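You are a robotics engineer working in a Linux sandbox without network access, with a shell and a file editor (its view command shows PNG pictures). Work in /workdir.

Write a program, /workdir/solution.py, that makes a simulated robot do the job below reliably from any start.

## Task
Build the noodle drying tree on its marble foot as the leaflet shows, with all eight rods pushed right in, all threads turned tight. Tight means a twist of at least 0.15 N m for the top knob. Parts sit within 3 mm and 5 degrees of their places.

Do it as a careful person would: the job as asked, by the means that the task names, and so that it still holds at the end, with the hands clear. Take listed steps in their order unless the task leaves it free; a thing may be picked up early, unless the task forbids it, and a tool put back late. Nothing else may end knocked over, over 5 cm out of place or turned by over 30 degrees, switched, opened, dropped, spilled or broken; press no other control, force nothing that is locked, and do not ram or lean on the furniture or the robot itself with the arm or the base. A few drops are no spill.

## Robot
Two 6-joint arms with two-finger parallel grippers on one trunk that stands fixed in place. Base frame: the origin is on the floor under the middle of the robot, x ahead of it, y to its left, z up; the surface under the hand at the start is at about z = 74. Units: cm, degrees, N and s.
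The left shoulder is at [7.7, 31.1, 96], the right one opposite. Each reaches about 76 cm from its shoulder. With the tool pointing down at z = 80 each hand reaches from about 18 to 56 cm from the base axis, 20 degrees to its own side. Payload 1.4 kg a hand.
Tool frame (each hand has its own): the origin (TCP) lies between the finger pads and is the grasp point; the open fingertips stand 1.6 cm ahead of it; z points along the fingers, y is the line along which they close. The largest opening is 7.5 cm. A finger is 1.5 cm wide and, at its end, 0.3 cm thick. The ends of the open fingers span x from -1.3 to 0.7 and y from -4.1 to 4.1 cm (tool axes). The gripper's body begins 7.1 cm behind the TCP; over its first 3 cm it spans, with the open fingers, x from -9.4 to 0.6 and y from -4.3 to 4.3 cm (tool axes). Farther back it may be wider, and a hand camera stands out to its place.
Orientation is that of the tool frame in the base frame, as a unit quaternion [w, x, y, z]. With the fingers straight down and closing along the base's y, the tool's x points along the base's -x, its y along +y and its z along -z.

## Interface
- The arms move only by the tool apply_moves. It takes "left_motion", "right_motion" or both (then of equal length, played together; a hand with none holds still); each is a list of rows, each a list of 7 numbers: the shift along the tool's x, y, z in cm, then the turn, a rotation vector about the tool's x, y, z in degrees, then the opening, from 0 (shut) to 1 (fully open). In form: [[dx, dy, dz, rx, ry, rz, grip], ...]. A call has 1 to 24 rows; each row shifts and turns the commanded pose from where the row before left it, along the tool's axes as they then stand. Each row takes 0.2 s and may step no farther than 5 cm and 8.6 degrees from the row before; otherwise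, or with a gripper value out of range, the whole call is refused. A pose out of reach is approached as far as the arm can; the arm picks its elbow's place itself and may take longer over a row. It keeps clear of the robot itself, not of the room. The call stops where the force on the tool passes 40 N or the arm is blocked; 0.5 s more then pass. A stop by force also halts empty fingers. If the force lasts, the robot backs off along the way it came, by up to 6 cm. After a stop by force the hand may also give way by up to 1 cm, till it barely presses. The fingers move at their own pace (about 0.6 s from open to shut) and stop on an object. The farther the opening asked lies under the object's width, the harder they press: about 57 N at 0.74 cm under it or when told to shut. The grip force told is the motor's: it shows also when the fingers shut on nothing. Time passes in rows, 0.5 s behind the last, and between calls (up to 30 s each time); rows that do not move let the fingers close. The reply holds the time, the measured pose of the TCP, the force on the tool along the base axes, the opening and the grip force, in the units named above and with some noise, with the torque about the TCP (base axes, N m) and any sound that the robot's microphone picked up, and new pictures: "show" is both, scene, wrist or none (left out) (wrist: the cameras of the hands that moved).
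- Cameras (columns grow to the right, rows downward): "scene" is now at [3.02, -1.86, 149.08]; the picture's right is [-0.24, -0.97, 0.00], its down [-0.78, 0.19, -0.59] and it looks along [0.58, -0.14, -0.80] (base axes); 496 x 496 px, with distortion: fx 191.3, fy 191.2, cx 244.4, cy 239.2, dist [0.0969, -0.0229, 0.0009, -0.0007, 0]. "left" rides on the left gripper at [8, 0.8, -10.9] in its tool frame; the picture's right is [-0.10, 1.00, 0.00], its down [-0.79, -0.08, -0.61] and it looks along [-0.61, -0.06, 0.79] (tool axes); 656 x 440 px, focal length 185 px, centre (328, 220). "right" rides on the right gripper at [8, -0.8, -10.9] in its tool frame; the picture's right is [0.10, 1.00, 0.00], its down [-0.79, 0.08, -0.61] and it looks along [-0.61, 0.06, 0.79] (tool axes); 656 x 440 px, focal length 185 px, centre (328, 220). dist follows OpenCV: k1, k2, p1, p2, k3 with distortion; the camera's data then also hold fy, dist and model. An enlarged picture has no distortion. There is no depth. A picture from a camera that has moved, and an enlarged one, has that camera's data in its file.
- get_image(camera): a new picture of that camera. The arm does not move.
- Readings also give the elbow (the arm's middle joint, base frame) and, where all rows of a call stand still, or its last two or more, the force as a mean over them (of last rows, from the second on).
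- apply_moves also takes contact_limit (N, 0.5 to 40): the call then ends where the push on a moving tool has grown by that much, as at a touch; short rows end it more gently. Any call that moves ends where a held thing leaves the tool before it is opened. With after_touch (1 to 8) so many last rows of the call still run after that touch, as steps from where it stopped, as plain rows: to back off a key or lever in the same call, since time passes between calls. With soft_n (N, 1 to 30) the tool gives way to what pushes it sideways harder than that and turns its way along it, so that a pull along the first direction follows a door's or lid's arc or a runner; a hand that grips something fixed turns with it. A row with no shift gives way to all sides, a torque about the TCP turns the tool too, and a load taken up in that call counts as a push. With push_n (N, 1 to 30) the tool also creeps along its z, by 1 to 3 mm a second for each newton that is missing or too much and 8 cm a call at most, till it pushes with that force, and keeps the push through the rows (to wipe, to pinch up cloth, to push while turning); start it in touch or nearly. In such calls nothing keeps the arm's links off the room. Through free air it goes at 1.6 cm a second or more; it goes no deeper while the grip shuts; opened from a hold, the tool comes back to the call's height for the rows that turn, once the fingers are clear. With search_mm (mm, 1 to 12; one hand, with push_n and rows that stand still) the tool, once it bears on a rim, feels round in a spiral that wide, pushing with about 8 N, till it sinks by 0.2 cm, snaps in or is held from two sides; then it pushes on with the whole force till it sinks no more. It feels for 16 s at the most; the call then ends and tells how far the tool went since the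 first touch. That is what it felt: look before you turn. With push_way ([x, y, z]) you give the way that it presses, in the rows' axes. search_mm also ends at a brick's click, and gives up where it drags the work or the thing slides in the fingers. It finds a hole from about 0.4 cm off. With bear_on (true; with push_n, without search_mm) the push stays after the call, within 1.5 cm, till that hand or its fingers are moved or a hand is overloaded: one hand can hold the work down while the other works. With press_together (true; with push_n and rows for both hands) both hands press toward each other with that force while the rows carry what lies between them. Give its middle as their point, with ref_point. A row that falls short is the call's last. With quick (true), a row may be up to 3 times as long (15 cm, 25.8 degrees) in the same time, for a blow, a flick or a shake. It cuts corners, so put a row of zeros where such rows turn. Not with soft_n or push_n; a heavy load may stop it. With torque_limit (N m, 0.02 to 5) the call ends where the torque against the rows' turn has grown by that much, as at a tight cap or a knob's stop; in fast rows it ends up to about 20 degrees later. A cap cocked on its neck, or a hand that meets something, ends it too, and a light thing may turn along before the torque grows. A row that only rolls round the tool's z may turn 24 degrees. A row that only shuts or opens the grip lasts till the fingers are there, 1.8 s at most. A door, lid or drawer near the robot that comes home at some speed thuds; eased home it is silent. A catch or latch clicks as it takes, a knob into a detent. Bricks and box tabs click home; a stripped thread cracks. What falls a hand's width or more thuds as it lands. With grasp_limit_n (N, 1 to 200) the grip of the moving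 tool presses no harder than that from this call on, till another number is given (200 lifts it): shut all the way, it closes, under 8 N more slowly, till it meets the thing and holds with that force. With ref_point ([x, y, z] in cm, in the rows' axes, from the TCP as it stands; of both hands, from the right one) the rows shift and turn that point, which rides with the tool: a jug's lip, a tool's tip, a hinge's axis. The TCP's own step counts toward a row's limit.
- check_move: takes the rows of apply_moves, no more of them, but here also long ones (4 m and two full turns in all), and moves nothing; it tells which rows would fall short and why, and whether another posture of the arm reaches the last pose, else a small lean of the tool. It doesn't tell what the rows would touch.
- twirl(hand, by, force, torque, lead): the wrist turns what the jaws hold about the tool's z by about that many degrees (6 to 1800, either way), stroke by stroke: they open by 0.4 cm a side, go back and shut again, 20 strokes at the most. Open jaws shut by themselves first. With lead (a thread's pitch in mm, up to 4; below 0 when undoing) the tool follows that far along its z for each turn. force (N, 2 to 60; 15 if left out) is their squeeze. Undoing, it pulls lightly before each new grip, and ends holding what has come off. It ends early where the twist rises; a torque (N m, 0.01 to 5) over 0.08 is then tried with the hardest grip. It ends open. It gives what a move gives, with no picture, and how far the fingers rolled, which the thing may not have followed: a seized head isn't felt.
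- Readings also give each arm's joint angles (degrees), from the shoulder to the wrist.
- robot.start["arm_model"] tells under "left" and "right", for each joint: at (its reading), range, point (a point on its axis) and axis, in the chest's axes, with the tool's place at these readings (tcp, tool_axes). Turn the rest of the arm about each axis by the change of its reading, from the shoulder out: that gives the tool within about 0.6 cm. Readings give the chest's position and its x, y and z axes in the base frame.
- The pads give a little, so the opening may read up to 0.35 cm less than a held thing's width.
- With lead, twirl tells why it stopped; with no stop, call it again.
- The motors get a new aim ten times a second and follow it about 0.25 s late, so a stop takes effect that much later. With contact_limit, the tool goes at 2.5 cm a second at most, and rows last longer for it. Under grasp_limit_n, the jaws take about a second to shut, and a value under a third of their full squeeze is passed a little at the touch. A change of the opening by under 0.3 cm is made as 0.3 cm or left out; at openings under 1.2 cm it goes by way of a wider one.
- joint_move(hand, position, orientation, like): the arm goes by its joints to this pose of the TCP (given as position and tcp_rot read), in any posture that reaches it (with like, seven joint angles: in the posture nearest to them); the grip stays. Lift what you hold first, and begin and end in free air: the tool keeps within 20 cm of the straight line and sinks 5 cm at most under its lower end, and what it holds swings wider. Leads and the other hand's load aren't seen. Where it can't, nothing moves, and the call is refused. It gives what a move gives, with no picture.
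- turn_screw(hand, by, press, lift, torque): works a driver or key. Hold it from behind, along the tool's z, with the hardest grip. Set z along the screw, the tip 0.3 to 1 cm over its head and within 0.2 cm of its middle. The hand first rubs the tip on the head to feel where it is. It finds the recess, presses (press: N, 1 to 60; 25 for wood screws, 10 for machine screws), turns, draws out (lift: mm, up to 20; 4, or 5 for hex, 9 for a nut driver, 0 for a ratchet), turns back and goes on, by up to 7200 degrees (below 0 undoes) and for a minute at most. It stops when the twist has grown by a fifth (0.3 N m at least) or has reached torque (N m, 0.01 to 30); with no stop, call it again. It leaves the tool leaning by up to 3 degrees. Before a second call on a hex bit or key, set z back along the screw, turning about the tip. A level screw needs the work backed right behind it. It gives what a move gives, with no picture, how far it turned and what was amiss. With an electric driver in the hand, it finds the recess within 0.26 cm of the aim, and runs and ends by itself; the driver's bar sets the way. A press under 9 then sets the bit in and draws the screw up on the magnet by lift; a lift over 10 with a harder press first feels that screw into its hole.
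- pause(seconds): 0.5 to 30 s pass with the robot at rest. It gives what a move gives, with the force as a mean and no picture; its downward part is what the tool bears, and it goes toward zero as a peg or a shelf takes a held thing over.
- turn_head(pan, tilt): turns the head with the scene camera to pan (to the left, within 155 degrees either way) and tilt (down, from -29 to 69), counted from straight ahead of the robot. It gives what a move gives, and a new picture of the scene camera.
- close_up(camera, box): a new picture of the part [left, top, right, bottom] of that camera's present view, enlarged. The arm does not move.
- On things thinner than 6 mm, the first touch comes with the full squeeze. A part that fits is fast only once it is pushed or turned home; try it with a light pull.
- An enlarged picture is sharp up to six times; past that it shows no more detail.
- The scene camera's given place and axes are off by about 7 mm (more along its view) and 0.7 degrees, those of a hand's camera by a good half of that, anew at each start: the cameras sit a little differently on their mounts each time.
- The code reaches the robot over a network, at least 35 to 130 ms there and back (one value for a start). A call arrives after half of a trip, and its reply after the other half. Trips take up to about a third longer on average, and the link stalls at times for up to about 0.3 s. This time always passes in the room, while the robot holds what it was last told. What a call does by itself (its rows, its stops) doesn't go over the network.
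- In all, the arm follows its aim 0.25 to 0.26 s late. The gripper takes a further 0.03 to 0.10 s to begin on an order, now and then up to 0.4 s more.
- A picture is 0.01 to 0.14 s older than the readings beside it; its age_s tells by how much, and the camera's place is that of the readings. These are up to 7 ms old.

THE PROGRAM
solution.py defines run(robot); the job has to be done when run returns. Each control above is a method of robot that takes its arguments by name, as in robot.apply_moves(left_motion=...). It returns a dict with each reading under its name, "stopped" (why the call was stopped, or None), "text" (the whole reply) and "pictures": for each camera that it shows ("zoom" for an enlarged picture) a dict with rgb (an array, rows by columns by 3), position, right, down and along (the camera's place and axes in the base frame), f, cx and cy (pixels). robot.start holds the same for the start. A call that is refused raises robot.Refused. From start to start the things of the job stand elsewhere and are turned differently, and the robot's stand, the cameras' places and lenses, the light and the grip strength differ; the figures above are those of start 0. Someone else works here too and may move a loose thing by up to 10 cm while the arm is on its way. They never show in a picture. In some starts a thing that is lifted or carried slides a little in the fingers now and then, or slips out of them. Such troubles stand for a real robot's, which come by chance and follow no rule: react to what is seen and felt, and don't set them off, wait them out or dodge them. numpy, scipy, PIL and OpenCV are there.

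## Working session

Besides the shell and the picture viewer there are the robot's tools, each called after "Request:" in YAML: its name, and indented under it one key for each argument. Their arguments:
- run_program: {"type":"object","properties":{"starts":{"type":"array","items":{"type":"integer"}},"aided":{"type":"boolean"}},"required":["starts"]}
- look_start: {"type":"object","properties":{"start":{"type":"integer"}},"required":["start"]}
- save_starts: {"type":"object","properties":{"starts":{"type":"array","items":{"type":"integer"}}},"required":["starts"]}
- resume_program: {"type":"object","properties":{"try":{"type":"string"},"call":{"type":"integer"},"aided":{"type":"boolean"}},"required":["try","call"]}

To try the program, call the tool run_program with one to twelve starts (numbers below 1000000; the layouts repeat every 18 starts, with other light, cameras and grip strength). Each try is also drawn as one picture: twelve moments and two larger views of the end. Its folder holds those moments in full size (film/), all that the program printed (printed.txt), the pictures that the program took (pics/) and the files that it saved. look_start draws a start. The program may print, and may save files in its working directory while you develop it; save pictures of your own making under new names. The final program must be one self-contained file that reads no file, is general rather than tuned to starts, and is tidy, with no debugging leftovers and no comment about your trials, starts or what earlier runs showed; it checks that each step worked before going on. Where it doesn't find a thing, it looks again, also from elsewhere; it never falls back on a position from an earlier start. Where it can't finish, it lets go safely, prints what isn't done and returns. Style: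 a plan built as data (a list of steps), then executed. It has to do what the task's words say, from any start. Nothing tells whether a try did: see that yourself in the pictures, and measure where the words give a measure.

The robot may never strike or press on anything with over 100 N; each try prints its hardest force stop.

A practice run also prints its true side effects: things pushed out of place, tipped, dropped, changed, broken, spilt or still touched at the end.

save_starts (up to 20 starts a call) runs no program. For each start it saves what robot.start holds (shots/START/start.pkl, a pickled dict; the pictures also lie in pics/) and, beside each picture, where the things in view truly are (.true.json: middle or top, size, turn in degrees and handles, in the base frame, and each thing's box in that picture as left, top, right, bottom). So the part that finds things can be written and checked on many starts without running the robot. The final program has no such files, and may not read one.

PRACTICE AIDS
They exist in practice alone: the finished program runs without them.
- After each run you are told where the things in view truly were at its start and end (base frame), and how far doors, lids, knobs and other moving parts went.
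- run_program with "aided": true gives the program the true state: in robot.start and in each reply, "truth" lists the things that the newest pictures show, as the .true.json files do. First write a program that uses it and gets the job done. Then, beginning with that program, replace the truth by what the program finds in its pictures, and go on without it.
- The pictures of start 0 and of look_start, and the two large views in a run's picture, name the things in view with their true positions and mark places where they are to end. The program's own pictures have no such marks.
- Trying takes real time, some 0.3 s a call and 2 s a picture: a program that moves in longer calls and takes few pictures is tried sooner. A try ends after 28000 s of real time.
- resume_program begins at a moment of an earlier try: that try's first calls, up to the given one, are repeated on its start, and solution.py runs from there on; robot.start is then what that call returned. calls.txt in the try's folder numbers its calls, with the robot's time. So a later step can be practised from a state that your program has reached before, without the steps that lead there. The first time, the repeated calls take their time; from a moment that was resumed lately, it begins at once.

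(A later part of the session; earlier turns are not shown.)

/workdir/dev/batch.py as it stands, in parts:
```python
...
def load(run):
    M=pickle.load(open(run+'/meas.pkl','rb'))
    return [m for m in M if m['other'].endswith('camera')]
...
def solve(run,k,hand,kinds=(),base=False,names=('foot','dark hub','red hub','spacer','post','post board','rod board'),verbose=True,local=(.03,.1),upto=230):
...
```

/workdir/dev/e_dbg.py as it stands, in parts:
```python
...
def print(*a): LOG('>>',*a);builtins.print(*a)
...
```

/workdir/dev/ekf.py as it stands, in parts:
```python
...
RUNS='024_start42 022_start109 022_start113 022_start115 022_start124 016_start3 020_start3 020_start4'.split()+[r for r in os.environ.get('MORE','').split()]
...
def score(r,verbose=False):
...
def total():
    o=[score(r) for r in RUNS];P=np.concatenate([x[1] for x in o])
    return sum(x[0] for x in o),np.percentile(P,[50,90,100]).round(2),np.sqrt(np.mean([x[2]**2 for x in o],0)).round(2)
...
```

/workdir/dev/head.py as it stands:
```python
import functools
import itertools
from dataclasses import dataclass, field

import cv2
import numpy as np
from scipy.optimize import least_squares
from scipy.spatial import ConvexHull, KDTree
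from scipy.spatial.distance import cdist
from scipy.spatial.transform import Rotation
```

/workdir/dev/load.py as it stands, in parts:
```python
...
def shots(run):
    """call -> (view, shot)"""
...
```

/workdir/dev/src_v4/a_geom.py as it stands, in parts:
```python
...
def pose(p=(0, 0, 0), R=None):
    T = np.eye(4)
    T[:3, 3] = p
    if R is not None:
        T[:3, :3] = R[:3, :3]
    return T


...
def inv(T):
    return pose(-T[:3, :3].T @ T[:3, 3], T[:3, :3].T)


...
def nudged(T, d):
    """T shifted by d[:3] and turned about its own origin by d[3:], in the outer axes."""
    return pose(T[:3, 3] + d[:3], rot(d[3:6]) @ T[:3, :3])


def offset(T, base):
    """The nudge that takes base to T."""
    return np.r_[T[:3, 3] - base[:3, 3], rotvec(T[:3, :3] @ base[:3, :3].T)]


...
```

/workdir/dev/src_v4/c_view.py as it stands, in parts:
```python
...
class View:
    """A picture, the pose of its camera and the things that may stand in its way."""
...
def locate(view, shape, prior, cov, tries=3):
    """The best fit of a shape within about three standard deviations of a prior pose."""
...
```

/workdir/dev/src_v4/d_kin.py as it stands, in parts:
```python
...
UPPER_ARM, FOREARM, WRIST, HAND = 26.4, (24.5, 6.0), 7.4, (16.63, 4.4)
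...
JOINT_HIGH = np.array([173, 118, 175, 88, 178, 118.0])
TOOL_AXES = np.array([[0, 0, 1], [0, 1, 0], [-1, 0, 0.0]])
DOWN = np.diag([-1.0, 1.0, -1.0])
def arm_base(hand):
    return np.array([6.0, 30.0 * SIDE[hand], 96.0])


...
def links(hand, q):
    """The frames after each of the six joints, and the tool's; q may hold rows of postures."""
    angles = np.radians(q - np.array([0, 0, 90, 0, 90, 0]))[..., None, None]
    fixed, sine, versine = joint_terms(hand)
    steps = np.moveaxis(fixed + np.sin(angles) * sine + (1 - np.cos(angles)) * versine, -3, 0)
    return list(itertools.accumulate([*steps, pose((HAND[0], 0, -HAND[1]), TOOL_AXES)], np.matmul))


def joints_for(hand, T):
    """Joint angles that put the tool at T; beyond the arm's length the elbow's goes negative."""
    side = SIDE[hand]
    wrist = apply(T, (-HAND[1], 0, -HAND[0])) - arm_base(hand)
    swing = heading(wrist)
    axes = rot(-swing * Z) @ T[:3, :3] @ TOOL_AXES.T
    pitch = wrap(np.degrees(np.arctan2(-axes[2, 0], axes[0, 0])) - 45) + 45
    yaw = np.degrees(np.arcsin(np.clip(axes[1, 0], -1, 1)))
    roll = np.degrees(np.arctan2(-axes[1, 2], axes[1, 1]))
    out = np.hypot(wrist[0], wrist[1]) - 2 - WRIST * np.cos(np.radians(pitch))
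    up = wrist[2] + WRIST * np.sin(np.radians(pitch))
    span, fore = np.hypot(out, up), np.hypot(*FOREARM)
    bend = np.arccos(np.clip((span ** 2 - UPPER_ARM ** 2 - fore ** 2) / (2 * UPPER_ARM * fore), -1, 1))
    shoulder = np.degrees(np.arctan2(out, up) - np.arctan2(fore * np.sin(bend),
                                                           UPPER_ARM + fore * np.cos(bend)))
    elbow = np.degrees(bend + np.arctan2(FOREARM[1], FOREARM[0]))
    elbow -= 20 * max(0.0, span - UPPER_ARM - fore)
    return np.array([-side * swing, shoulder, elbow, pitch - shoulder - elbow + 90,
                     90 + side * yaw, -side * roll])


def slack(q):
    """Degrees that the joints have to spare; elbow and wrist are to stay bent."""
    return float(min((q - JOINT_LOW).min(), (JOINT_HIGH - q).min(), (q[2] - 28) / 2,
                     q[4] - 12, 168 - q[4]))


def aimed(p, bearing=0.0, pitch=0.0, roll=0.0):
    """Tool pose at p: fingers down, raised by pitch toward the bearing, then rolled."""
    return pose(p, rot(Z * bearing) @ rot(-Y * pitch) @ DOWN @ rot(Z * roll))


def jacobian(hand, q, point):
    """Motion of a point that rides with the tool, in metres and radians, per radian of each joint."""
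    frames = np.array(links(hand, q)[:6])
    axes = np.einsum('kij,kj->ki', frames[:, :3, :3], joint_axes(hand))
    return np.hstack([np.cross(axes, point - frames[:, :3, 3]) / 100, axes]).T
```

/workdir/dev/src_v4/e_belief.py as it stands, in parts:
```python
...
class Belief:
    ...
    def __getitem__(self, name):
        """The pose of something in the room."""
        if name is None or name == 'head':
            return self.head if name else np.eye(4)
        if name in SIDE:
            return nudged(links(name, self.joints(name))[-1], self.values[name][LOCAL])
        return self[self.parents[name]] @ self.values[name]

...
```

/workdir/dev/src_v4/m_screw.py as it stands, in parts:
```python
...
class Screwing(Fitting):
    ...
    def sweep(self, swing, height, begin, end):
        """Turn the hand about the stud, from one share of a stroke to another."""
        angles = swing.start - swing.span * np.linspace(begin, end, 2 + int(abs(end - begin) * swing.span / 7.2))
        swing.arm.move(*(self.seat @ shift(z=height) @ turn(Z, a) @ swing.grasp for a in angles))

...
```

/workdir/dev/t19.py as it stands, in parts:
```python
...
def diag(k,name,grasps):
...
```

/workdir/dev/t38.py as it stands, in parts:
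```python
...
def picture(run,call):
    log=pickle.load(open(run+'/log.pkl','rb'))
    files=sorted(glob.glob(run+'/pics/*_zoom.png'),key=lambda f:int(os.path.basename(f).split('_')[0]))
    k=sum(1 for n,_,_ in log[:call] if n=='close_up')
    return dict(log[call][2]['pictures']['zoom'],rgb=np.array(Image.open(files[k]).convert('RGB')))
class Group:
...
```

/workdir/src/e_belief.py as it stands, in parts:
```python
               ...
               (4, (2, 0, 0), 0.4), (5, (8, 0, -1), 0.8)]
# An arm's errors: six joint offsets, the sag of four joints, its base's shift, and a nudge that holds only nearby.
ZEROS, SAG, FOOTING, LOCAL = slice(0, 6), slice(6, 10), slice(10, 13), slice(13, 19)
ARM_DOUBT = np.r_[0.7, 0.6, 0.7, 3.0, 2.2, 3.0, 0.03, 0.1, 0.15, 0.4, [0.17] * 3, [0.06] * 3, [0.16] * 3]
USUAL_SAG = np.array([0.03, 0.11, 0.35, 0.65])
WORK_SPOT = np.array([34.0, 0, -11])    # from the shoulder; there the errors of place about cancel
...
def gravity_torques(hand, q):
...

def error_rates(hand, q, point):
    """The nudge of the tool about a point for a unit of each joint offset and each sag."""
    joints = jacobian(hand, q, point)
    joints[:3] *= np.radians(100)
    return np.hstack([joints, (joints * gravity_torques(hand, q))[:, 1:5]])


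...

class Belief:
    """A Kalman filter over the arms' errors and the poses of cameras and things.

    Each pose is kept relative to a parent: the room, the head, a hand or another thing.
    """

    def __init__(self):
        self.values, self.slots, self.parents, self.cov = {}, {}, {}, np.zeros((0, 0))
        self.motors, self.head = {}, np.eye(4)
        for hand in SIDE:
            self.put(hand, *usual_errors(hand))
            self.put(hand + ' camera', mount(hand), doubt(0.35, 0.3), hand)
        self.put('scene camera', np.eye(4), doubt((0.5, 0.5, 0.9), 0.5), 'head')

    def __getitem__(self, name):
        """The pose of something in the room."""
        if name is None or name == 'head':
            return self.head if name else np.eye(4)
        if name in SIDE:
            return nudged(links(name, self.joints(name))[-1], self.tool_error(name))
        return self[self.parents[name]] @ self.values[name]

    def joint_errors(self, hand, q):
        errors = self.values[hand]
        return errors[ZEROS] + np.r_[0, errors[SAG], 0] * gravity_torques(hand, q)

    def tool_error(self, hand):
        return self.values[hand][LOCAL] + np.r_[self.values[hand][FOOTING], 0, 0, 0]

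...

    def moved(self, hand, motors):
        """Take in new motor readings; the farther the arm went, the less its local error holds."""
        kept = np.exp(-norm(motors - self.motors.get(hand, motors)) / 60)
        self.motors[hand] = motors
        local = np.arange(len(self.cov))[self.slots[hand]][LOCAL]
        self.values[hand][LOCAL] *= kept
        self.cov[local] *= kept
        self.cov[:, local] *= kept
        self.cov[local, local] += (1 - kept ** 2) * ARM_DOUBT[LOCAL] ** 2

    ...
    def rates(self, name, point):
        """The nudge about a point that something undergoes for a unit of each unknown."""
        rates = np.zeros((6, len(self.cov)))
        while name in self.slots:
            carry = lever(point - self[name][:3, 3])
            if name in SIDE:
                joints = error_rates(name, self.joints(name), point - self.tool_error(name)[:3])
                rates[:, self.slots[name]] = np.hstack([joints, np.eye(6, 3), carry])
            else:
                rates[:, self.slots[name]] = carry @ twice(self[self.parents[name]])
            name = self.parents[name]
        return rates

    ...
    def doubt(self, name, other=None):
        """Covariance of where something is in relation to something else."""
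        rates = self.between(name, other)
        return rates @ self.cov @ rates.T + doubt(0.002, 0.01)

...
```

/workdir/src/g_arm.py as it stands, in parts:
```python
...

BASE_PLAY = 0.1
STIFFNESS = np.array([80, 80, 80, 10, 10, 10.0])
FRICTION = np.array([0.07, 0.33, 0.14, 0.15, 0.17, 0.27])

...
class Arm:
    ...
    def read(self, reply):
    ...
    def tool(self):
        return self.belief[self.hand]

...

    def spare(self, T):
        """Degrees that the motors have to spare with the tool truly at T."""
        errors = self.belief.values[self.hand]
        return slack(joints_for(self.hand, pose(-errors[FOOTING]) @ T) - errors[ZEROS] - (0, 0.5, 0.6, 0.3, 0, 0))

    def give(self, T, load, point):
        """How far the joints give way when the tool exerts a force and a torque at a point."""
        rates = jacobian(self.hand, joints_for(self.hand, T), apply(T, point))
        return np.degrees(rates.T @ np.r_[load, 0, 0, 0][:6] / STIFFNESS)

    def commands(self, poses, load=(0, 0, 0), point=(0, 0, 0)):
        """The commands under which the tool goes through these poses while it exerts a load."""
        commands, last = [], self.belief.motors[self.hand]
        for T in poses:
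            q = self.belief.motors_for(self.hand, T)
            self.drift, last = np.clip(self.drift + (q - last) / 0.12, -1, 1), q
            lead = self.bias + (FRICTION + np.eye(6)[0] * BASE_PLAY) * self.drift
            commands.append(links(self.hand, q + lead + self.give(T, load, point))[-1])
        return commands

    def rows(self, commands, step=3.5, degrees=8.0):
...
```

```bash
cd /workdir && cat > dev/t41.py <<'E'
exec(open('/workdir/dev/t38.py').read().split("if __name")[0])
hand='right'
for run,ks in (('runs/026_start60',range(0,62)),('runs/025_start60',(35,38,74,95))):
  log=pickle.load(open(run+'/log.pkl','rb'))
  for k in ks:
    n,kw,r=log[k]
    if hand+'_position' not in r: continue
    w,*xyz=r[hand+'_tcp_rot'];T=pose(r[hand+'_position'],Rotation.from_quat([*xyz,w]).as_matrix());q=joints_for(hand,T)
    print(k,n,len(kw.get('right_motion',[])),r['time'],q,np.array(r['right_elbow'])-links(hand,q)[2][:3,3],np.delete(r['right_joint angles'],2)-q,r['right_wrist_force'])
print(log[38][2]['text'])
print(np.array(log[38][1]['right_motion']))
E
OMP_NUM_THREADS=1 python3 dev/t41.py
```

```text
0 start 0 0.0 [-26.02   5.07 102.67  71.6   90.83 -25.56] [0. 0. 0.] [-0.08  0.03  0.03 -0.   -0.03 -0.14] [0.2, -0.2, -0.1]
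1 apply_moves 1 0.8 [-26.18   4.76  99.81  74.83  90.72 -25.72] [ 0.05  0.05 -0.02] [ 0.08  0.04 -0.01  0.07  0.08  0.02] [-1.3, 0.0, -1.1]
2 apply_moves 0 1.6 [-26.09   4.72  99.85  74.77  90.83 -25.64] [ 0.06  0.04 -0.02] [-0.01  0.08 -0.05  0.03 -0.03 -0.06] [0.7, 1.3, -1.0]
3 apply_moves 0 5.0 [-26.11   4.73  99.79  74.82  90.83 -25.66] [ 0.06  0.04 -0.02] [ 0.01  0.07  0.01 -0.02 -0.03 -0.04] [0.3, 0.4, -0.2]
4 apply_moves 24 10.4 [ -6.77  17.79  94.63  63.23  90.32 -12.06] [ 0.03 -0.01 -0.03] [-0.03  0.01 -0.03  0.07 -0.12 -0.04] [1.1, -0.5, 0.6]
5 apply_moves 21 15.2 [ 9.93 29.13 89.99 53.28 89.96 -0.18] [-0.03  0.02  0.06] [ 0.07 -0.03  0.01  0.02  0.04 -0.02] [-2.1, -0.6, -0.6]
7 apply_moves 12 18.4 [10.08 38.56 74.64 58.87 90.11 -0.16] [ 0.03 -0.02 -0.06] [ 0.02 -0.06  0.06 -0.07 -0.01  0.06] [-1.2, 0.8, -0.8]
9 apply_moves 12 21.4 [ 9.89 46.86 60.43 64.67 90.1  -0.35] [-0.05 -0.04  0.04] [ 0.01 -0.06  0.17 -0.17  0.    0.05] [-3.4, -0.9, -1.2]
11 apply_moves 9 23.9 [10.04 52.39 50.39 69.05 90.12 -0.32] [ 0.06  0.   -0.02] [-0.04  0.01  0.01 -0.05 -0.02  0.12] [-0.9, 0.8, 0.3]
13 apply_moves 7 26.1 [10.11 56.92 41.93 72.99 90.13 -0.26] [-0.06 -0.03 -0.02] [-0.01 -0.12  0.17 -0.09 -0.03  0.06] [0.0, -0.6, 0.3]
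15 apply_moves 5 27.8 [10.05 58.99 37.64 74.97 90.03 -0.2 ] [ 0.05  0.   -0.  ] [ 0.05  0.11 -0.14  0.13  0.07  0.  ] [0.3, -0.7, 0.5]
17 apply_moves 7 29.9 [10.   62.87 30.35 78.6  90.01 -0.24] [ 0.    0.07 -0.06] [ 0.    0.23 -0.35  0.2   0.09  0.04] [2.5, 0.6, 0.6]
19 apply_moves 6 31.8 [10.07 68.63 22.73 83.58 90.09 -0.28] [-0.07 -0.06  0.18] [-0.07 -0.43  0.87 -0.48  0.01  0.08] [3.6, 0.4, 0.6]
21 apply_moves 17 35.9 [10.05 57.03 43.49 72.34 90.04 -0.19] [ 0.02 -0.03  0.03] [ 0.05 -0.03  0.01 -0.04 -0.04 -0.01] [-3.3, -1.2, -1.6]
23 apply_moves 24 41.4 [ 9.93 40.59 72.02 60.02 89.93 -0.3 ] [-0.01 -0.01  0.04] [ 0.07 -0.09  0.18 -0.12  0.07  0.  ] [1.1, -0.2, -0.3]
24 apply_moves 2 42.4 [ 9.99 39.18 74.45 58.99 89.93 -0.36] [0.02 0.07 0.03] [ 0.01  0.02 -0.05  0.01  0.07  0.06] [1.7, 0.3, -0.2]
26 apply_moves 6 44.3 [ 9.93 39.07 74.8  58.7  89.99 29.55] [-0.06 -0.01  0.  ] [-0.03 -0.07  0.1  -0.1   0.01 -0.05] [-1.7, 0.0, 0.5]
28 apply_moves 6 46.2 [ 9.88 38.95 74.95 58.3  89.82 59.58] [-0.02  0.01 -0.03] [ 0.02  0.05 -0.05  0.   -0.02 -0.08] [-1.9, -0.7, -0.2]
30 apply_moves 6 48.1 [10.07 39.01 75.33 57.54 90.14 88.83] [-0.06  0.02 -0.01] [ 0.03 -0.01  0.07 -0.04 -0.04  0.07] [2.0, 0.4, -0.7]
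32 apply_moves 5 49.8 [ 10.05  38.76  75.31  58.4  104.8   88.91] [-0.04 -0.03  0.  ] [ 0.05  0.04  0.09  0.    0.   -0.01] [-1.4, 0.3, 0.4]
34 apply_moves 5 51.8 [ 10.25  39.06  75.32  57.46 120.92  89.05] [-0.03  0.01  0.01] [-0.05  0.04 -0.02 -0.06 -0.02 -0.05] [2.6, 0.5, 0.8]
36 apply_moves 3 53.1 [ 10.11  39.08  75.42  63.62 120.92  88.89] [0.05 0.03 0.01] [-0.01  0.02 -0.02 -0.02 -0.02  0.01] [0.8, 0.7, -0.5]
38 apply_moves 2 54.2 [ 10.19  39.05  75.46  69.38 120.99  88.95] [ 0.06  0.01 -0.  ] [ 0.01  0.05 -0.16  0.12  0.01 -0.05] [-2.5, 0.0, -0.6]
40 apply_moves 3 55.5 [ 10.15  39.26  75.21  75.07 121.06  88.94] [-0.01 -0.01 -0.04] [ 0.05 -0.06  0.09 -0.07  0.04  0.06] [-0.4, 0.4, -0.5]
42 apply_moves 3 56.8 [ 10.22  40.46  74.69  80.85 121.12  89.21] [-0.02  0.01  0.  ] [-0.02 -0.06  0.01 -0.05 -0.02 -0.11] [-1.0, -0.8, 0.1]
44 apply_moves 4 58.3 [ 10.08  39.74  74.9   69.94 120.86  88.87] [ 0.02 -0.02 -0.01] [ 0.02  0.06 -0.1   0.06  0.04  0.13] [-0.5, 0.4, -0.4]
46 apply_moves 4 59.9 [ 10.24  39.78  74.73  58.12 120.94  89.09] [0.01 0.05 0.01] [-0.04  0.02 -0.03  0.08 -0.04  0.11] [1.4, -0.7, 0.2]
48 apply_moves 12 63.0 [ 10.09  50.22  60.42  61.41 120.99  89.02] [0.06 0.01 0.01] [-0.09 -0.02 -0.02 -0.01 -0.09 -0.12] [-1.0, -1.1, -0.6]
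50 apply_moves 13 66.4 [ 10.1   57.98  46.02  67.88 121.    88.98] [-0.01  0.01  0.  ] [-0.    0.02 -0.12  0.02 -0.1  -0.08] [0.3, 0.2, 0.4]
52 apply_moves 8 68.7 [ 10.03  63.66  34.66  73.68 120.95  88.87] [-0.08  0.04  0.09] [-0.03 -0.06  0.24 -0.18 -0.05  0.03] [0.4, 0.7, 0.3]
54 apply_moves 4 70.2 [ 10.28  66.94  28.98  76.43 121.05  88.95] [0.04 0.   0.05] [-0.08 -0.04  0.12 -0.03 -0.15 -0.05] [1.4, -0.4, 1.1]
56 apply_moves 3 71.5 [ 10.09  69.36  30.96  77.94 121.08  88.82] [0.01 0.01 0.03] [ 0.01  0.04 -0.06  0.06 -0.08  0.08] [0.0, 0.5, 0.4]
58 apply_moves 3 72.8 [ 10.11  69.5   30.18  83.03 121.07  88.98] [-0.01  0.01 -0.05] [-0.01  0.2  -0.38  0.27  0.03  0.02] [1.7, -0.2, 0.4]
60 apply_moves 2 74.0 [ 10.24  69.64  31.4   86.37 120.98  89.13] [-0.02  0.06 -0.09] [ 0.06  0.16 -0.2   0.13  0.02 -0.03] [-3.9, -1.8, -0.8]
35 apply_moves 10 62.2 [ 6.8  30.38 72.51 69.01 91.39 -3.42] [ 0.07 -0.01  0.01] [-0.    0.02 -0.11  0.09  0.01  0.02] [-2.5, -0.1, -2.0]
38 apply_moves 14 74.4 [ 10.39  71.88  29.53  87.14 121.48  89.52] [-0.04  0.02 -0.02] [ 0.01  0.02 -0.03  0.06  0.02 -0.02] [3.8, 0.6, 0.8]
74 apply_moves 17 131.0 [ 10.25  70.36  33.13  85.68 121.46  89.47] [-0.03  0.03  0.12] [ 0.05 -0.26  0.47 -0.38  0.04 -0.17] [3.5, 0.6, 0.8]
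95 apply_moves 11 156.5 [ 10.59  71.64  31.82  86.42 122.13  91.32] [-0.01  0.03 -0.02] [ 0.01  0.06 -0.12  0.08 -0.03 -0.02] [0.6, 0.2, -0.3]
time: 74.4
left_position: [18.59, 56.8, 98.14]
left_tcp_rot: [0.122, -0.547, 0.826, 0.06]
left_wrist_force: [-0.3, 0.5, -0.5]
left_ft_torque: [-0.01, 0.01, -0.02]
left_finger_gap: 7.49
left_finger_force: 0.1
left_joint angles: [-66.0, 0.4, 0.0, 103.2, 60.8, 88.3, 1.3]
left_elbow: [6.89, 32.01, 122.4]
right_position: [54.8, -26.07, 81.64]
right_tcp_rot: [0.161, 0.596, 0.753, -0.229]
right_wrist_force: [3.8, 0.6, 0.8]
right_ft_torque: [0.03, 0.03, 0.01]
right_finger_gap: 3.99
right_finger_force: 0.0
right_joint angles: [10.4, 71.9, 0.0, 29.5, 87.2, 121.5, 89.5]
right_elbow: [32.61, -25.1, 104.19]
right joints allow a turn about the tool's z of: [20.0, 0.0]
chest position: [-0.0, 0.0, 95.99]
chest axes: [[1.0, 0.0, 0.0001], [0.0, 1.0, 0.0], [-0.0001, 0.0, 1.0]]
head pan, tilt: [-11.9, 55.2]
[[-0.44  0.19  1.21  2.54  1.85  6.92  0.53]
 [-0.59  0.18  0.78  2.38  0.78  6.74  0.53]
 [-0.61  0.28  0.82  2.47  0.46  6.7   0.53]
 [-0.6   0.39  0.86  2.5   0.13  6.65  0.53]
 [-0.59  0.49  0.89  2.5  -0.2   6.61  0.53]
 [-0.55  0.58  0.93  2.44 -0.53  6.57  0.53]
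 [-0.49  0.67  0.95  2.35 -0.85  6.53  0.53]
 [-0.43  0.74  0.98  2.21 -1.16  6.49  0.53]
 [-0.38  0.86  1.08  2.17 -1.57  6.95  0.53]
 [-0.27  0.91  1.1   1.92 -1.86  6.9   0.53]
 [-0.16  0.93  1.11  1.62 -2.12  6.86  0.53]
 [-0.05  0.93  1.11  1.29 -2.33  6.82  0.53]
 [ 0.05  0.71  0.87  0.76 -1.94  5.33  0.53]
 [-0.22 -0.43  0.77  0.52  0.06 -0.46  0.53]]
```

```bash
cd /workdir && cat > dev/t42.py <<'E'
exec(open('/workdir/dev/t38.py').read().split("if __name")[0])
hand='right';S=pickle.load(open('runs/026_start60/sweep.pkl','rb'))
Q=[joints_for(hand,T) for T,_,_ in S]
def model(x,q,mode):
    z=x[:6]+np.r_[0,USUAL_SAG,0]*gravity_torques(hand,q)
    if mode=='shift': T=pose(x[6:9])@links(hand,q+z)[-1]
    else:
        qq=q+z*(mode in('lin2','damp2'))
        J=jacobian(hand,qq,links(hand,qq)[-1][:3,3]);v=np.r_[x[6:9]/100,0,0,0]
        lam=x[15] if 'damp' in mode else 0
        T=links(hand,q+z+np.degrees(J.T@np.linalg.solve(J@J.T+lam**2*np.eye(6),v)))[-1]
    return T@nudged(np.eye(4),x[9:15])
for mode in ('shift','lin','lin2','damp'):
    use=[k for k,q in enumerate(Q) if q[2]>33 and k!=8]
    def res(x,ks=use): return np.concatenate([offset(S[k][1],model(x,Q[k],mode))/(.05,.05,.05,.15,.15,.15) for k in ks]+[x[:15]/np.r_[1,1,1,6,6,6,3,3,3,.2,.2,.2,.4,.4,.4]])
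    r=least_squares(res,np.r_[np.zeros(6),-2,0,0,np.zeros(6),.01],loss='soft_l1');print(mode,r.cost,r.x,round(r.x[15],4))
    if mode in('lin','damp'):
        for k,q in enumerate(Q): print('   ',q,offset(S[k][1],model(r.x,q,mode)))
E
OMP_NUM_THREADS=1 python3 dev/t42.py
```

```text
shift 70.90702242648582 [-0.41  0.48 -6.04 -2.36 -1.25  4.7  -3.33 -0.55 -1.62 -0.04 -0.02 -0.13 -0.03  0.19  0.02  0.01] 0.01
lin 50.57476185420063 [-0.43 -1.43  0.11 -6.59 -1.25  4.69 -2.25 -0.39 -0.2  -0.01 -0.   -0.14 -0.04  0.18  0.02  0.01] 0.01
    [ 9.93 29.13 89.99 53.28 89.96 -0.18] [ 0.03  0.01  0.06 -0.1  -0.08 -0.02]
    [10.08 38.56 74.64 58.87 90.11 -0.16] [ 0.02 -0.06  0.03  0.06  0.06 -0.07]
    [ 9.89 46.86 60.43 64.67 90.1  -0.35] [-0.    0.12  0.05  0.06 -0.03  0.09]
    [10.04 52.39 50.39 69.05 90.12 -0.32] [-0.01  0.01 -0.02  0.07  0.    0.03]
    [10.11 56.92 41.93 72.99 90.13 -0.26] [-0.02 -0.05 -0.02  0.05  0.08  0.02]
    [10.05 58.99 37.64 74.97 90.03 -0.2 ] [ 0.   -0.02 -0.03 -0.06  0.14  0.11]
    [10.   62.87 30.35 78.6  90.01 -0.24] [ 0.28  0.05 -0.02 -0.13  0.49  0.13]
    [10.07 68.63 22.73 83.58 90.09 -0.28] [ 6.5   1.09  3.41  0.68 -3.93 -0.04]
    [10.05 57.03 43.49 72.34 90.04 -0.19] [-0.9  -0.17 -0.65 -0.21  1.13  0.14]
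    [ 9.99 39.18 74.45 58.99 89.93 -0.36] [ 0.03 -0.01  0.01 -0.05  0.11 -0.01]
    [ 9.93 39.07 74.8  58.7  89.99 29.55] [-0.01  0.09 -0.    0.01 -0.07  0.19]
    [ 9.88 38.95 74.95 58.3  89.82 59.58] [-0.02  0.09 -0.03 -0.16 -0.1   0.2 ]
    [10.07 39.01 75.33 57.54 90.14 88.83] [-0.   -0.06 -0.   -0.06 -0.12 -0.03]
    [ 10.05  38.76  75.31  58.4  104.8   88.91] [-0.01  0.02  0.04  0.17 -0.01  0.04]
    [ 10.25  39.06  75.32  57.46 120.92  89.05] [ 0.04 -0.12  0.01  0.14  0.01 -0.03]
    [ 10.11  39.08  75.42  63.62 120.92  88.89] [-0.03 -0.03 -0.02  0.06  0.06 -0.1 ]
    [ 10.19  39.05  75.46  69.38 120.99  88.95] [-0.02 -0.04 -0.02 -0.22  0.29 -0.33]
    [ 10.15  39.26  75.21  75.07 121.06  88.94] [ 0.04 -0.02 -0.05 -0.2   0.08 -0.52]
    [ 10.22  40.46  74.69  80.85 121.12  89.21] [ 0.05  0.03 -0.02  0.    0.02 -0.45]
    [ 10.08  39.74  74.9   69.94 120.86  88.87] [ 0.    0.08 -0.1  -0.7   0.2  -0.48]
    [ 10.24  39.78  74.73  58.12 120.94  89.09] [-0.02 -0.06  0.02 -0.06  0.   -0.1 ]
    [ 10.09  50.22  60.42  61.41 120.99  89.02] [-0.1  -0.02 -0.01  0.08 -0.16  0.17]
    [ 10.1   57.98  46.02  67.88 121.    88.98] [-0.12  0.05  0.03  0.05 -0.23  0.23]
    [ 10.03  63.66  34.66  73.68 120.95  88.87] [ 0.09  0.12  0.07  0.01 -0.37  0.18]
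    [ 10.28  66.94  28.98  76.43 121.05  88.95] [ 1.05  0.11  0.61  0.12 -0.83  0.04]
    [ 10.09  69.36  30.96  77.94 121.08  88.82] [-0.09 -0.02 -0.07  0.14  0.12  0.08]
    [ 10.11  69.5   30.18  83.03 121.07  88.98] [ 0.04 -0.03 -0.06  0.19  0.19 -0.03]
    [ 10.24  69.64  31.4   86.37 120.98  89.13] [-0.13 -0.16  0.    0.2  -0.04 -0.17]
lin2 49.95889344536322 [-0.44 -1.37 -0.07 -6.49 -1.25  4.68 -2.31 -0.38 -0.28 -0.02  0.   -0.15 -0.04  0.19  0.02  0.01] 0.01
damp 350.7714485739431 [-0.11 -7.4   9.07 -9.91 -1.43  4.72  1.25 -5.14 -7.48  0.1  -0.02  0.03 -0.13  0.09  0.02  1.45] 1.4493
    [ 9.93 29.13 89.99 53.28 89.96 -0.18] [ 0.5   0.15  0.42 -0.19 -0.09 -0.09]
    [10.08 38.56 74.64 58.87 90.11 -0.16] [ 0.06  0.05  0.09 -0.02  0.01 -0.12]
    [ 9.89 46.86 60.43 64.67 90.1  -0.35] [-0.48  0.16 -0.16 -0.02 -0.11  0.06]
    [10.04 52.39 50.39 69.05 90.12 -0.32] [-0.97 -0.01 -0.43 -0.01 -0.09  0.  ]
    [10.11 56.92 41.93 72.99 90.13 -0.26] [-1.56 -0.15 -0.65 -0.03 -0.01  0.  ]
    [10.05 58.99 37.64 74.97 90.03 -0.2 ] [-1.96 -0.19 -0.82 -0.14  0.04  0.09]
    [10.   62.87 30.35 78.6  90.01 -0.24] [-3.03 -0.33 -1.31 -0.2   0.39  0.12]
    [10.07 68.63 22.73 83.58 90.09 -0.28] [-2.25 -0.22  0.42  0.6  -4.01 -0.04]
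    [10.05 57.03 43.49 72.34 90.04 -0.19] [-2.32 -0.26 -1.25 -0.29  1.04  0.13]
    [ 9.99 39.18 74.45 58.99 89.93 -0.36] [ 0.05  0.09  0.05 -0.14  0.06 -0.06]
    [ 9.93 39.07 74.8  58.7  89.99 29.55] [ 0.03  0.14  0.04  0.   -0.09  0.17]
    [ 9.88 38.95 74.95 58.3  89.82 59.58] [ 0.01  0.1   0.03 -0.08 -0.15  0.22]
    [10.07 39.01 75.33 57.54 90.14 88.83] [-0.   -0.06  0.07  0.09 -0.24  0.03]
    [ 10.05  38.76  75.31  58.4  104.8   88.91] [-0.01  0.04  0.13  0.27 -0.14  0.11]
    [ 10.25  39.06  75.32  57.46 120.92  89.05] [ 0.02 -0.07  0.12  0.16 -0.13  0.04]
    [ 10.11  39.08  75.42  63.62 120.92  88.89] [-0.03 -0.    0.06  0.09 -0.02 -0.05]
    [ 10.19  39.05  75.46  69.38 120.99  88.95] [-0.02 -0.02  0.03 -0.19  0.26 -0.29]
    [ 10.15  39.26  75.21  75.07 121.06  88.94] [ 0.03 -0.01 -0.03 -0.17  0.11 -0.49]
    [ 10.22  40.46  74.69  80.85 121.12  89.21] [ 0.03  0.03 -0.06  0.03  0.1  -0.44]
    [ 10.08  39.74  74.9   69.94 120.86  88.87] [-0.01  0.09 -0.08 -0.67  0.17 -0.44]
    [ 10.24  39.78  74.73  58.12 120.94  89.09] [-0.05 -0.02  0.1  -0.04 -0.13 -0.03]
    [ 10.09  50.22  60.42  61.41 120.99  89.02] [-0.67 -0.03 -0.23  0.11 -0.32  0.27]
    [ 10.1   57.98  46.02  67.88 121.    88.98] [-1.46 -0.08 -0.46  0.07 -0.41  0.35]
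    [ 10.03  63.66  34.66  73.68 120.95  88.87] [-2.44 -0.19 -0.79  0.03 -0.56  0.3 ]
    [ 10.28  66.94  28.98  76.43 121.05  88.95] [-2.91 -0.45 -0.67  0.15 -1.02  0.16]
    [ 10.09  69.36  30.96  77.94 121.08  88.82] [-3.51 -0.49 -1.12  0.17 -0.02  0.19]
    [ 10.11  69.5   30.18  83.03 121.07  88.98] [-3.6  -0.55 -1.2   0.23  0.1   0.07]
    [ 10.24  69.64  31.4   86.37 120.98  89.13] [-3.43 -0.64 -1.05  0.23 -0.1  -0.08]
```

```bash
cd /workdir && sed -n 36,45p runs/025_start60/calls.txt | cut -c1-200; cat > dev/t43.py <<'E'
exec(open('/workdir/dev/t38.py').read().split("if __name")[0])
run='runs/025_start60';hand='right'
for call in (39,40,75,76,96,97):
    s=[s for s in pickle.load(open(run+'/shots.pkl','rb')) if s['call']==call][0]
    pic=picture(run,call);tool=nudged(s['poses'][hand],np.array([2.93,1.13,3.94,.53,-7.16,.2]));P=s['poses']
    view=View(pic,tool@inv(P[hand])@s['camera'],s['cam']);c=pose(tool[:3,3]);names=['stick','post','spacer','leaflet','post board']
    g=Group({n:inv(c)@P[n] for n in names},names)
    f=max((locate(view,g,c,doubt(a,b),tries=8) for a,b in ((.3,.7),(.5,1),(.8,1.5))),key=lambda f:f.support)
    print(call,pic.get('age_s'),view.f,view.centre,f.support,offset(c@inv(f.pose)@tool,P[hand]))
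E
OMP_NUM_THREADS=1 python3 dev/t43.py
```

```text
36 62.3 s close_up
37 64.4 s close_up
38 74.4 s apply_moves
39 74.5 s close_up
40 74.8 s close_up
41 79.5 s apply_moves
42 79.5 s close_up
43 79.6 s close_up
44 79.8 s close_up
45 79.9 s close_up
39 0.043 319.8 [239.5 379.1] 0.7805713366947653 [ 2.56  0.67  4.34  1.63 -9.63  0.13]
40 0.038 319.8 [239.5 379.1] 0.761819380801087 [ 2.45  0.64  3.63  1.64 -9.42  0.11]
75 0.038 318.3 [226.2 377.3] 0.7968854872817352 [ 2.89  0.59  3.97  1.54 -8.86  0.27]
76 0.036 318.3 [226.2 377.3] 0.7960954680728352 [ 2.66  0.56  3.1   1.49 -8.45  0.28]
96 0.015 312.5 [231.4 370.4] 0.7102586817052939 [ 2.93  0.51  3.77  1.51 -7.47 -0.03]
97 0.044 312.5 [231.4 370.4] 0.7152006721184773 [ 2.97  0.53  3.76  1.6  -8.44 -0.02]
```

```bash
cd /workdir && cat dev/ekf.py dev/load.py | cut -c1-260; ls runs/*/meas.pkl; cp -r src dev/src_v5
```

```text
exec(open('/workdir/dev/batch.py').read().split("if __name__")[0])
RUNS='024_start42 022_start109 022_start113 022_start115 022_start124 016_start3 020_start3 020_start4'.split()+[r for r in os.environ.get('MORE','').split()]
def prep(r):
    M=load('runs/'+r);k=int(r.split('start')[1]);tr=truth_of(k);first={};out=[]
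    for m in M:
        n=m['name']
        if n in SIDE: out.append(m);continue
        if m['parent'] is not None or n not in ('foot','dark hub','red hub','spacer','post','post board','rod board') or m['call']>(230 if r[:3]!='020' else 36): continue
        if r=='022_start124' and n=='spacer': continue
        t=[x for x in tr if x['name']==N.get(n,n)];mid=apply(m['T'],shape_of(n).middle)
        if t and norm(mid-t[0]['centre'])>5: continue
        first.setdefault(n,m['T'])
        if norm(offset(m['T'],first[n])[3:])<15: out.append(m)
    return out,tr
DATA={r:prep(r) for r in RUNS}
def score(r,verbose=False):
    M,tr=DATA[r];b=Belief();tot=0;last=None;P=[]
    for m in M:
        b.head=m['head']
        for h in SIDE: b.moved(h,m['motors'][h])
        n,o=m['name'],m['other'];C=b[o];T=C@m['rel'];B=twice(C);info=B@m['info']@B.T;noise=B@m['noise']@B.T
        if n not in b.values:
            if n in STANDING: b.put(n,frame((*T[:2,3],TABLE-shape_of(n).corners()[:,2].min()),Z,T[:3,0]),doubt((5,5,.05),(.1,.1,20)))
            else: b.put(n,T,lying_doubt(n,T,5,1,3,20))
        elif o!='scene camera':
            W=white(dict(info=info,noise=noise));d=offset(T,b[n]);S=np.eye(6)+W@b.doubt(n,o)@W.T;e=W@d;z=e@np.linalg.solve(S,e)
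            tot+=.5*np.linalg.slogdet(S)[1]+ (6+8)/2*np.log(1+z/8)
            if (m['call'],o)!=last and n not in SIDE:
                dm=apply(T,shape_of(n).middle)-apply(b[n],shape_of(n).middle);P.append(norm(dm))
                if verbose: print(r,m['call'],o[:5],n,dm.round(2),d[3:].round(1),round(z,1))
        last=(m['call'],o);b.relate(n,o,T,info,noise)
    err=[apply(b[n],shape_of(n).middle)-t['centre'] for n in ('foot',) for t in tr if t['name']==N.get(n,n)][0]
    if verbose: print('   foot err',err.round(2),*[b.values[h][:13].round(2) for h in SIDE])
    return tot,P,err
def total():
    o=[score(r) for r in RUNS];P=np.concatenate([x[1] for x in o])
    return sum(x[0] for x in o),np.percentile(P,[50,90,100]).round(2),np.sqrt(np.mean([x[2]**2 for x in o],0)).round(2)
if __name__=='__main__':
    print(total());score(RUNS[0],True)
    pars=[(ARM_DOUBT,[i],'*',1.5) for i in range(13)]+[(ARM_DOUBT,[13,14,15],'*',1.4),(ARM_DOUBT,[16,17,18],'*',1.4)]+[(USUAL_SAG,[i],'+',s) for i,s in enumerate((.02,.04,.1,.1))]+[(WORK_SPOT,[i],'+',4) for i in (0,2)]
    best=total()[0]
    for sweep in range(3):
        for a,i,op,s in pars:
            for sg in (1,-1):
                old=a[i].copy();a[i]=old*s**sg if op=='*' else old+sg*s
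                t=total()[0]
                if t<best-.3: best=t;break
                a[i]=old
        print(total(),ARM_DOUBT,USUAL_SAG,WORK_SPOT,flush=True)
import glob,json,pickle,os
exec(open('/workdir/dev/head.py').read())
for _f in sorted(glob.glob('/workdir/src/*.py')):
    exec(compile(open(_f).read(),_f,'exec'))
from PIL import Image
np.set_printoptions(precision=3,suppress=True,linewidth=170)
def loadpic(path):
    d=json.load(open(path[:-4]+'.json')); d['rgb']=np.array(Image.open(path).convert('RGB')); return d
def rawcam(p):
    R=np.column_stack([p['right'],p['down'],p['along']]); u,_,v=np.linalg.svd(R); return pose(p['position'],u@v)
def loadview(path):
    p=loadpic(path); return View(p,rawcam(p))
def draw(view,items,scale=1):
    im=cv2.resize(view.rgb,None,fx=scale,fy=scale,interpolation=cv2.INTER_CUBIC)
    for k,(shape,T) in enumerate(items):
        pts,_=view.visible(shape,T)
        for u in view.project(apply(T,pts)):
            cv2.circle(im,tuple(np.round(((u+.5)*scale-.5)*16).astype(int).tolist()),14,[(0,255,255),(255,0,255),(255,255,0),(0,255,0)][k%4],-1,cv2.LINE_AA,4)
    return im
def sheet(ims,out='/tmp/a.png',cols=3,scale=1,flip=False):
    ims=[cv2.resize(i[::-1,::-1] if flip else i,None,fx=scale,fy=scale,interpolation=cv2.INTER_AREA) for i in ims]
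    h=max(i.shape[0] for i in ims);w=max(i.shape[1] for i in ims);cols=min(cols,len(ims))
    M=np.zeros((h*((len(ims)+cols-1)//cols),w*cols,3),np.uint8)
    for k,i in enumerate(ims): M[h*(k//cols):h*(k//cols)+i.shape[0],w*(k%cols):w*(k%cols)+i.shape[1]]=i
    Image.fromarray(M).save(out)
def loadrun(run):
    """list of (index,name,kw,reading,{cam:pic})"""
    log=pickle.load(open(f'{run}/log.pkl','rb'))
    files={}
    for f in sorted(glob.glob(f'{run}/pics/*.png')):
        files.setdefault(os.path.basename(f)[4:-4] if os.path.basename(f)[3]=='_' else os.path.basename(f)[5:-4],[]).append(f)
    for k in files: files[k].sort(key=lambda f:int(os.path.basename(f).split('_')[0]))
    out=[];last=None
    for i,(n,kw,d) in enumerate(log):
        if 'right_position' in d: last=d
        pics={c:files[c].pop(0) for c in d['pictures']}
        out.append((i,n,kw,last,pics))
    return out
def dimfit(make,dims,free,obs,iters=3,reach=3,verbose=True):
    """obs: list of [views,T]; fits dims[free] and every T"""
    dims=dict(dims)
    for it in range(iters):
        sh=make(**dims); data=[]
        for o in obs:
            o[1]=refine(o[0],sh,o[1],o[1],firmness(1,5),(reach,2,1.2)).pose
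            for v in o[0]:
                pts,tg=v.visible(sh,o[1]); px,nr=v.trace(o[1],pts,tg)
                if len(pts)==0: continue
                g,w=nearest_edges(v,px,nr,reach); data.append((o,v,px+nr*g[:,None],nr,w,pts))
        def res(sh):
            r=[]
            for o,v,m,nr,w,p0 in data:
                pts,tg=sh.outline(apply(inv(o[1]),v.camera[:3,3])); px,n2=v.trace(o[1],pts,tg)
                D=np.linalg.norm(p0[:,None]-pts[None],axis=2)+3*(1-np.abs(nr@n2.T)); j=D.argmin(1)
                r.append(((m-px[j])*n2[j]).sum(1)*np.sign((nr*n2[j]).sum(1)))
            return np.concatenate(r)
        r0=res(sh); Jd=np.array([(r0-res(make(**{**dims,k:dims[k]+.01})))/.01 for k in free]).T
        Jd[np.abs(Jd)>400]=0
        Jp=np.zeros((len(r0),6*len(obs)));a=0
        for o,v,m,nr,w,p0 in data:
            k=[x is o for x in obs].index(True); Jp[a:a+len(w),6*k:6*k+6]=v.rates(o[1],p0,nr); a+=len(w)
        J=np.hstack([Jd,Jp]);w=np.concatenate([d[4] for d in data]);x=np.zeros(J.shape[1])
        for _ in range(10):
            t=w/(1+((r0-J@x)/(reach*.4))**2)**2; H=J.T@(J*t[:,None])+np.eye(len(x))*1e-1; x=np.linalg.solve(H,J.T@(t*r0))
        for i,k in enumerate(free): dims[k]+=x[i]
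        for k,o in enumerate(obs): o[1]=nudged(o[1],x[len(free)+6*k:][:6])
        sd=np.sqrt(np.diag(np.linalg.inv(H)))
        if verbose and it==iters-1: print({k:(round(float(dims[k]),3),round(float(sd[i]),3)) for i,k in enumerate(free)},'rms',np.sqrt((t*(r0-J@x)**2).sum()/t.sum()).round(2))
    return dims
def shots(run):
    """call -> (view, shot)"""
    S=pickle.load(open(f'{run}/shots.pkl','rb'));log=pickle.load(open(f'{run}/log.pkl','rb'))
    files=sorted(glob.glob(f'{run}/pics/*_zoom.png'),key=lambda f:int(os.path.basename(f).split('_')[0]))
    calls=[i for i,(n,kw,d) in enumerate(log) if 'zoom' in d['pictures']]
    m=dict(zip(calls,files));out={}
    for s in S:
        if s['call'] in m:
            v=View(loadpic(m[s['call']]),s['camera'],s['cam'])
            v.screens=[(gripper_shape(round(s['gaps'][h],1)),s['poses'][h],.3) for h in SIDE]
            out[s['call']]=(v,s)
    return out
runs/016_start3/meas.pkl
runs/016_start6/meas.pkl
runs/020_start3/meas.pkl
runs/020_start4/meas.pkl
runs/022_start109/meas.pkl
runs/022_start113/meas.pkl
runs/022_start115/meas.pkl
runs/022_start124/meas.pkl
runs/024_start42/meas.pkl
```

```bash
cd /workdir && OMP_NUM_THREADS=1 python3 dev/replay.py runs/025_start60 && cat > dev/t44.py <<'E'
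import os;os.environ['MORE']='025_start60'
exec(open('/workdir/dev/ekf.py').read().split("if __name__=='__main__':\n    print(total())")[0])
print(total())
for r in RUNS: t,P,e=score(r);print(r,round(t),np.round(P,1))
E
OMP_NUM_THREADS=1 python3 dev/t44.py
python3 - <<'E'
import re
p='/workdir/src/e_belief.py';s=open(p).read()
s=s.replace('''# An arm's errors: six joint offsets, the sag of four joints, its base's shift, and a nudge that holds only nearby.
ZEROS, SAG, FOOTING, LOCAL = slice(0, 6), slice(6, 10), slice(10, 13), slice(13, 19)
''','''# An arm's errors: six joint offsets, the sag of four joints, a shift of the tool that the joints share,
# and a nudge that holds only nearby.
ZEROS, SAG, SHIFT, LASTING, LOCAL = slice(0, 6), slice(6, 10), slice(10, 13), slice(0, 13), slice(13, 19)
''')
a=s.index('def error_rates');b=s.index('class Belief')
s=s[:a]+'''def joint_rates(hand, q, point):
    """The nudge of the tool about a point for a degree of each joint."""
    return jacobian(hand, q, point) * np.repeat([np.radians(100), 1], 3)[:, None]


def error_terms(hand, q):
    """Degrees by which each joint is off its reading for a unit of each lasting error."""
    rates = joint_rates(hand, q, links(hand, q)[-1][:3, 3])
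    shifts = np.linalg.solve(rates.T @ rates + 1e-5 * np.eye(6), rates[:3].T)
    return np.hstack([np.eye(6), np.diag(gravity_torques(hand, q))[:, 1:5], shifts])


def usual_errors(hand):
    """Mean and covariance of an arm's errors before anything has been seen."""
    spot_at, mix = arm_base(hand) + WORK_SPOT, np.eye(len(ARM_DOUBT))
    q = joints_for(hand, aimed(spot_at))
    mix[SHIFT, :SAG.stop] = -joint_rates(hand, q, spot_at)[:3] @ error_terms(hand, q)[:, :SAG.stop]
    return mix[:, SAG] @ USUAL_SAG, mix @ np.diag(ARM_DOUBT ** 2) @ mix.T


'''+s[b:]
s=s.replace("self.motors, self.head = {}, np.eye(4)","self.motors, self.terms, self.head = {}, {}, np.eye(4)")
s=s.replace("self.tool_error(name))\n        return self[self.parents","self.values[name][LOCAL])\n        return self[self.parents")
a=s.index('    def joint_errors');b=s.index('    def moved')
s=s[:a]+'''    def joint_errors(self, hand, motors):
        return error_terms(hand, motors) @ self.values[hand][LASTING]

    def joints(self, hand):
        return self.motors[hand] + self.terms[hand] @ self.values[hand][LASTING]

    def rough_motors(self, hand, T, joints):
        """About what the motors read when the tool is at T; near a straight elbow the shift counts for more."""
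        plain = joints_for(hand, pose(-self.values[hand][SHIFT]) @ T)
        bend, plain_bend = joints[2] - STRAIGHT, plain[2] - STRAIGHT
        read_bend = (bend + np.sqrt(max(2 * plain_bend * abs(plain_bend) - bend ** 2, 0))) / 2
        return plain + FOLDING * (read_bend - plain_bend) - self.values[hand][ZEROS] - (0, 0.5, 0.6, 0.3, 0, 0)

    def motors_for(self, hand, T):
        """What the motors read when the tool truly is at T."""
        T = nudged(T, -self.values[hand][LOCAL])
        joints = joints_for(hand, T)
        motors = rough = self.rough_motors(hand, T, joints)
        for _ in range(3):
            motors = np.clip(joints - self.joint_errors(hand, motors), rough - 3, rough + 3)
        return motors

'''+s[b:]
s=s.replace("        self.motors[hand] = motors\n","        self.motors[hand], self.terms[hand] = motors, error_terms(hand, motors)\n")
s=s.replace('''                joints = error_rates(name, self.joints(name), point - self.tool_error(name)[:3])
                rates[:, self.slots[name]] = np.hstack([joints, np.eye(6, 3), carry])
''','''                joints = joint_rates(name, self.joints(name), point)
                rates[:, self.slots[name]] = np.hstack([joints @ self.terms[name], carry])
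''')
open(p,'w').write(s)
p='/workdir/src/d_kin.py';s=open(p).read()
s=s.replace('''TOOL_AXES =''','''STRAIGHT = np.degrees(np.arctan2(FOREARM[1], FOREARM[0]))    # the elbow's reading with the arm stretched
FOLDING = np.array([0, -0.5, 1, -0.5, 0, 0])                 # how the joints go as the arm draws in
TOOL_AXES =''')
s=s.replace('''    elbow = np.degrees(bend + np.arctan2(FOREARM[1], FOREARM[0]))
    elbow -= 20 * max(0.0, span - UPPER_ARM - fore)
''','''    elbow = STRAIGHT + np.degrees(bend) - 20 * max(0.0, span - UPPER_ARM - fore)
''')
open(p,'w').write(s)
p='/workdir/src/g_arm.py';s=open(p).read()
a=s.index('    def spare');b=s.index('    def give')
s=s[:a]+'''    def spare(self, T):
        """Degrees that the joints and their readings have to spare with the tool truly at T."""
        joints = joints_for(self.hand, T)
        if slack(joints) < 0:
            return slack(joints)
        motors = self.belief.rough_motors(self.hand, T, joints)
        return min(slack(joints), slack(motors), (2 * motors[2] - joints[2] - 22) / 2)

'''+s[b:]
s=s.replace('''        commands, last = [], self.belief.motors[self.hand]
        for T in poses:
            q = self.belief.motors_for(self.hand, T)
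            self.drift, last = np.clip(self.drift + (q - last) / 0.12, -1, 1), q
            lead = self.bias + (FRICTION + np.eye(6)[0] * BASE_PLAY) * self.drift
            commands.append(links(self.hand, q + lead + self.give(T, load, point))[-1])
        return commands
''','''        commands, belief, last = [], self.belief, self.belief.motors[self.hand]
        for T in poses:
            q = belief.motors_for(self.hand, T)
            self.drift = np.clip(self.drift + (q - last) / 0.12, -1, 1)
            lead = self.bias + (FRICTION + np.eye(6)[0] * BASE_PLAY) * self.drift + self.give(T, load, point)
            change = np.abs(belief.joint_errors(self.hand, q) - belief.joint_errors(self.hand, last)).max()
            commands.extend(links(self.hand, np.linspace(last, q, 2 + int(change / CATCH_UP))[1:] + lead)[-1])
            last = q
        return commands
''')
s=s.replace("BASE_PLAY = 0.1\n","BASE_PLAY = 0.1\nCATCH_UP = 1.0    # degrees by which a joint's error can change in the time of a row\n")
open(p,'w').write(s)
E
grep -n "FOOTING\|tool_error\|error_rates" src/*.py dev/e_dbg.py dev/mock*.py dev/t27.py; OMP_NUM_THREADS=1 python3 dev/t44.py
```

```text
Trouble: the post is not where it was.
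Trouble: the post is not where it was.
Trouble: the post is not where it was.
Stopped: the post lies where it cannot be taken.
Not done: stand the lifting stick in the foot.
Not done: stand the post in the foot.
Not done: slide the dark hub onto the post.
Not done: slide the spacer onto the post.
Not done: slide the red hub onto the post.
Not done: screw the knob on tight.
Not done: push four rods into the dark hub.
Not done: push four rods into the red hub.
56 116
(np.float64(2100.514376645527), array([0.18, 0.87, 3.48]), array([0.1 , 0.1 , 0.03]))
024_start42 527 [0.9 0.2 0.3 3.1 0.5 0.6 0.8 0.2 0.3 0.2 0.1 0.2 0.1 0.2 0.3 0.3 0.2 0.3 0.1 0.1 0.1 0.2 0.4 0.1 0.2 0.3 0.1 0.1 0.3 0.2 0.1 0.1 0.  0.1 0.2 0.1 0.1 0.1 0.1 0. ]
022_start109 203 [1.  0.4 0.1 0.7 0.4 0.2 0.2 0.3 0.3 0.5 0. ]
022_start113 222 [1.7 0.3 0.2 1.3 0.3 0.2 0.4 0.  0.3 0.2 0.3 0.3]
022_start115 227 [2.1 0.2 0.1 0.9 0.4 0.2 0.4 0.1 0.1 0.1 0.1 0.1]
022_start124 336 [0.9 0.1 0.1 1.  0.2 0.1 0.4 0.3 0.1 0.1 0.3 0.2 0.1 0.1 0.4 0.1 0.1 0.1 0.3 0.1 0.2 0.2 0.1]
016_start3 180 [0.2 0.2 1.6 0.1 0.4 0.3 0.2 0.1 0.1 0.1 0.  0.2 0.2 0.2 0.2 0.1 0.1 0.1 0.  0.1]
020_start3 85 [2.6 0.2 0.2 1.5]
020_start4 84 [1.4 0.3 0.2 1.7]
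025_start60 237 [0.8 0.2 0.1 3.5 0.3 0.5 0.4 0.2 0.3 0.2 0.3 0.1 0.1 0.1]
(np.float64(2105.8030499605507), array([0.19, 0.89, 3.48]), array([0.11, 0.11, 0.03]))
024_start42 527 [0.9 0.2 0.3 3.1 0.6 0.5 0.9 0.2 0.2 0.2 0.1 0.1 0.1 0.1 0.4 0.3 0.2 0.3 0.1 0.1 0.1 0.2 0.4 0.2 0.2 0.3 0.1 0.1 0.3 0.2 0.1 0.1 0.  0.1 0.3 0.2 0.1 0.1 0.1 0. ]
022_start109 204 [1.  0.3 0.1 0.7 0.4 0.2 0.2 0.3 0.3 0.5 0. ]
022_start113 224 [1.7 0.3 0.2 1.3 0.3 0.2 0.4 0.  0.3 0.2 0.4 0.3]
022_start115 227 [2.1 0.2 0.1 0.9 0.4 0.2 0.4 0.1 0.1 0.1 0.1 0.1]
022_start124 336 [0.9 0.1 0.1 1.  0.2 0.1 0.5 0.3 0.1 0.1 0.3 0.2 0.1 0.1 0.3 0.1 0.1 0.1 0.3 0.1 0.2 0.2 0.1]
016_start3 180 [0.2 0.2 1.5 0.1 0.3 0.3 0.2 0.1 0.1 0.1 0.  0.2 0.2 0.2 0.2 0.1 0.1 0.1 0.  0. ]
020_start3 85 [2.6 0.2 0.2 1.5]
020_start4 84 [1.4 0.2 0.1 1.7]
025_start60 239 [0.8 0.2 0.1 3.5 0.4 0.5 0.5 0.2 0.3 0.3 0.2 0.1 0.1 0.1]
```

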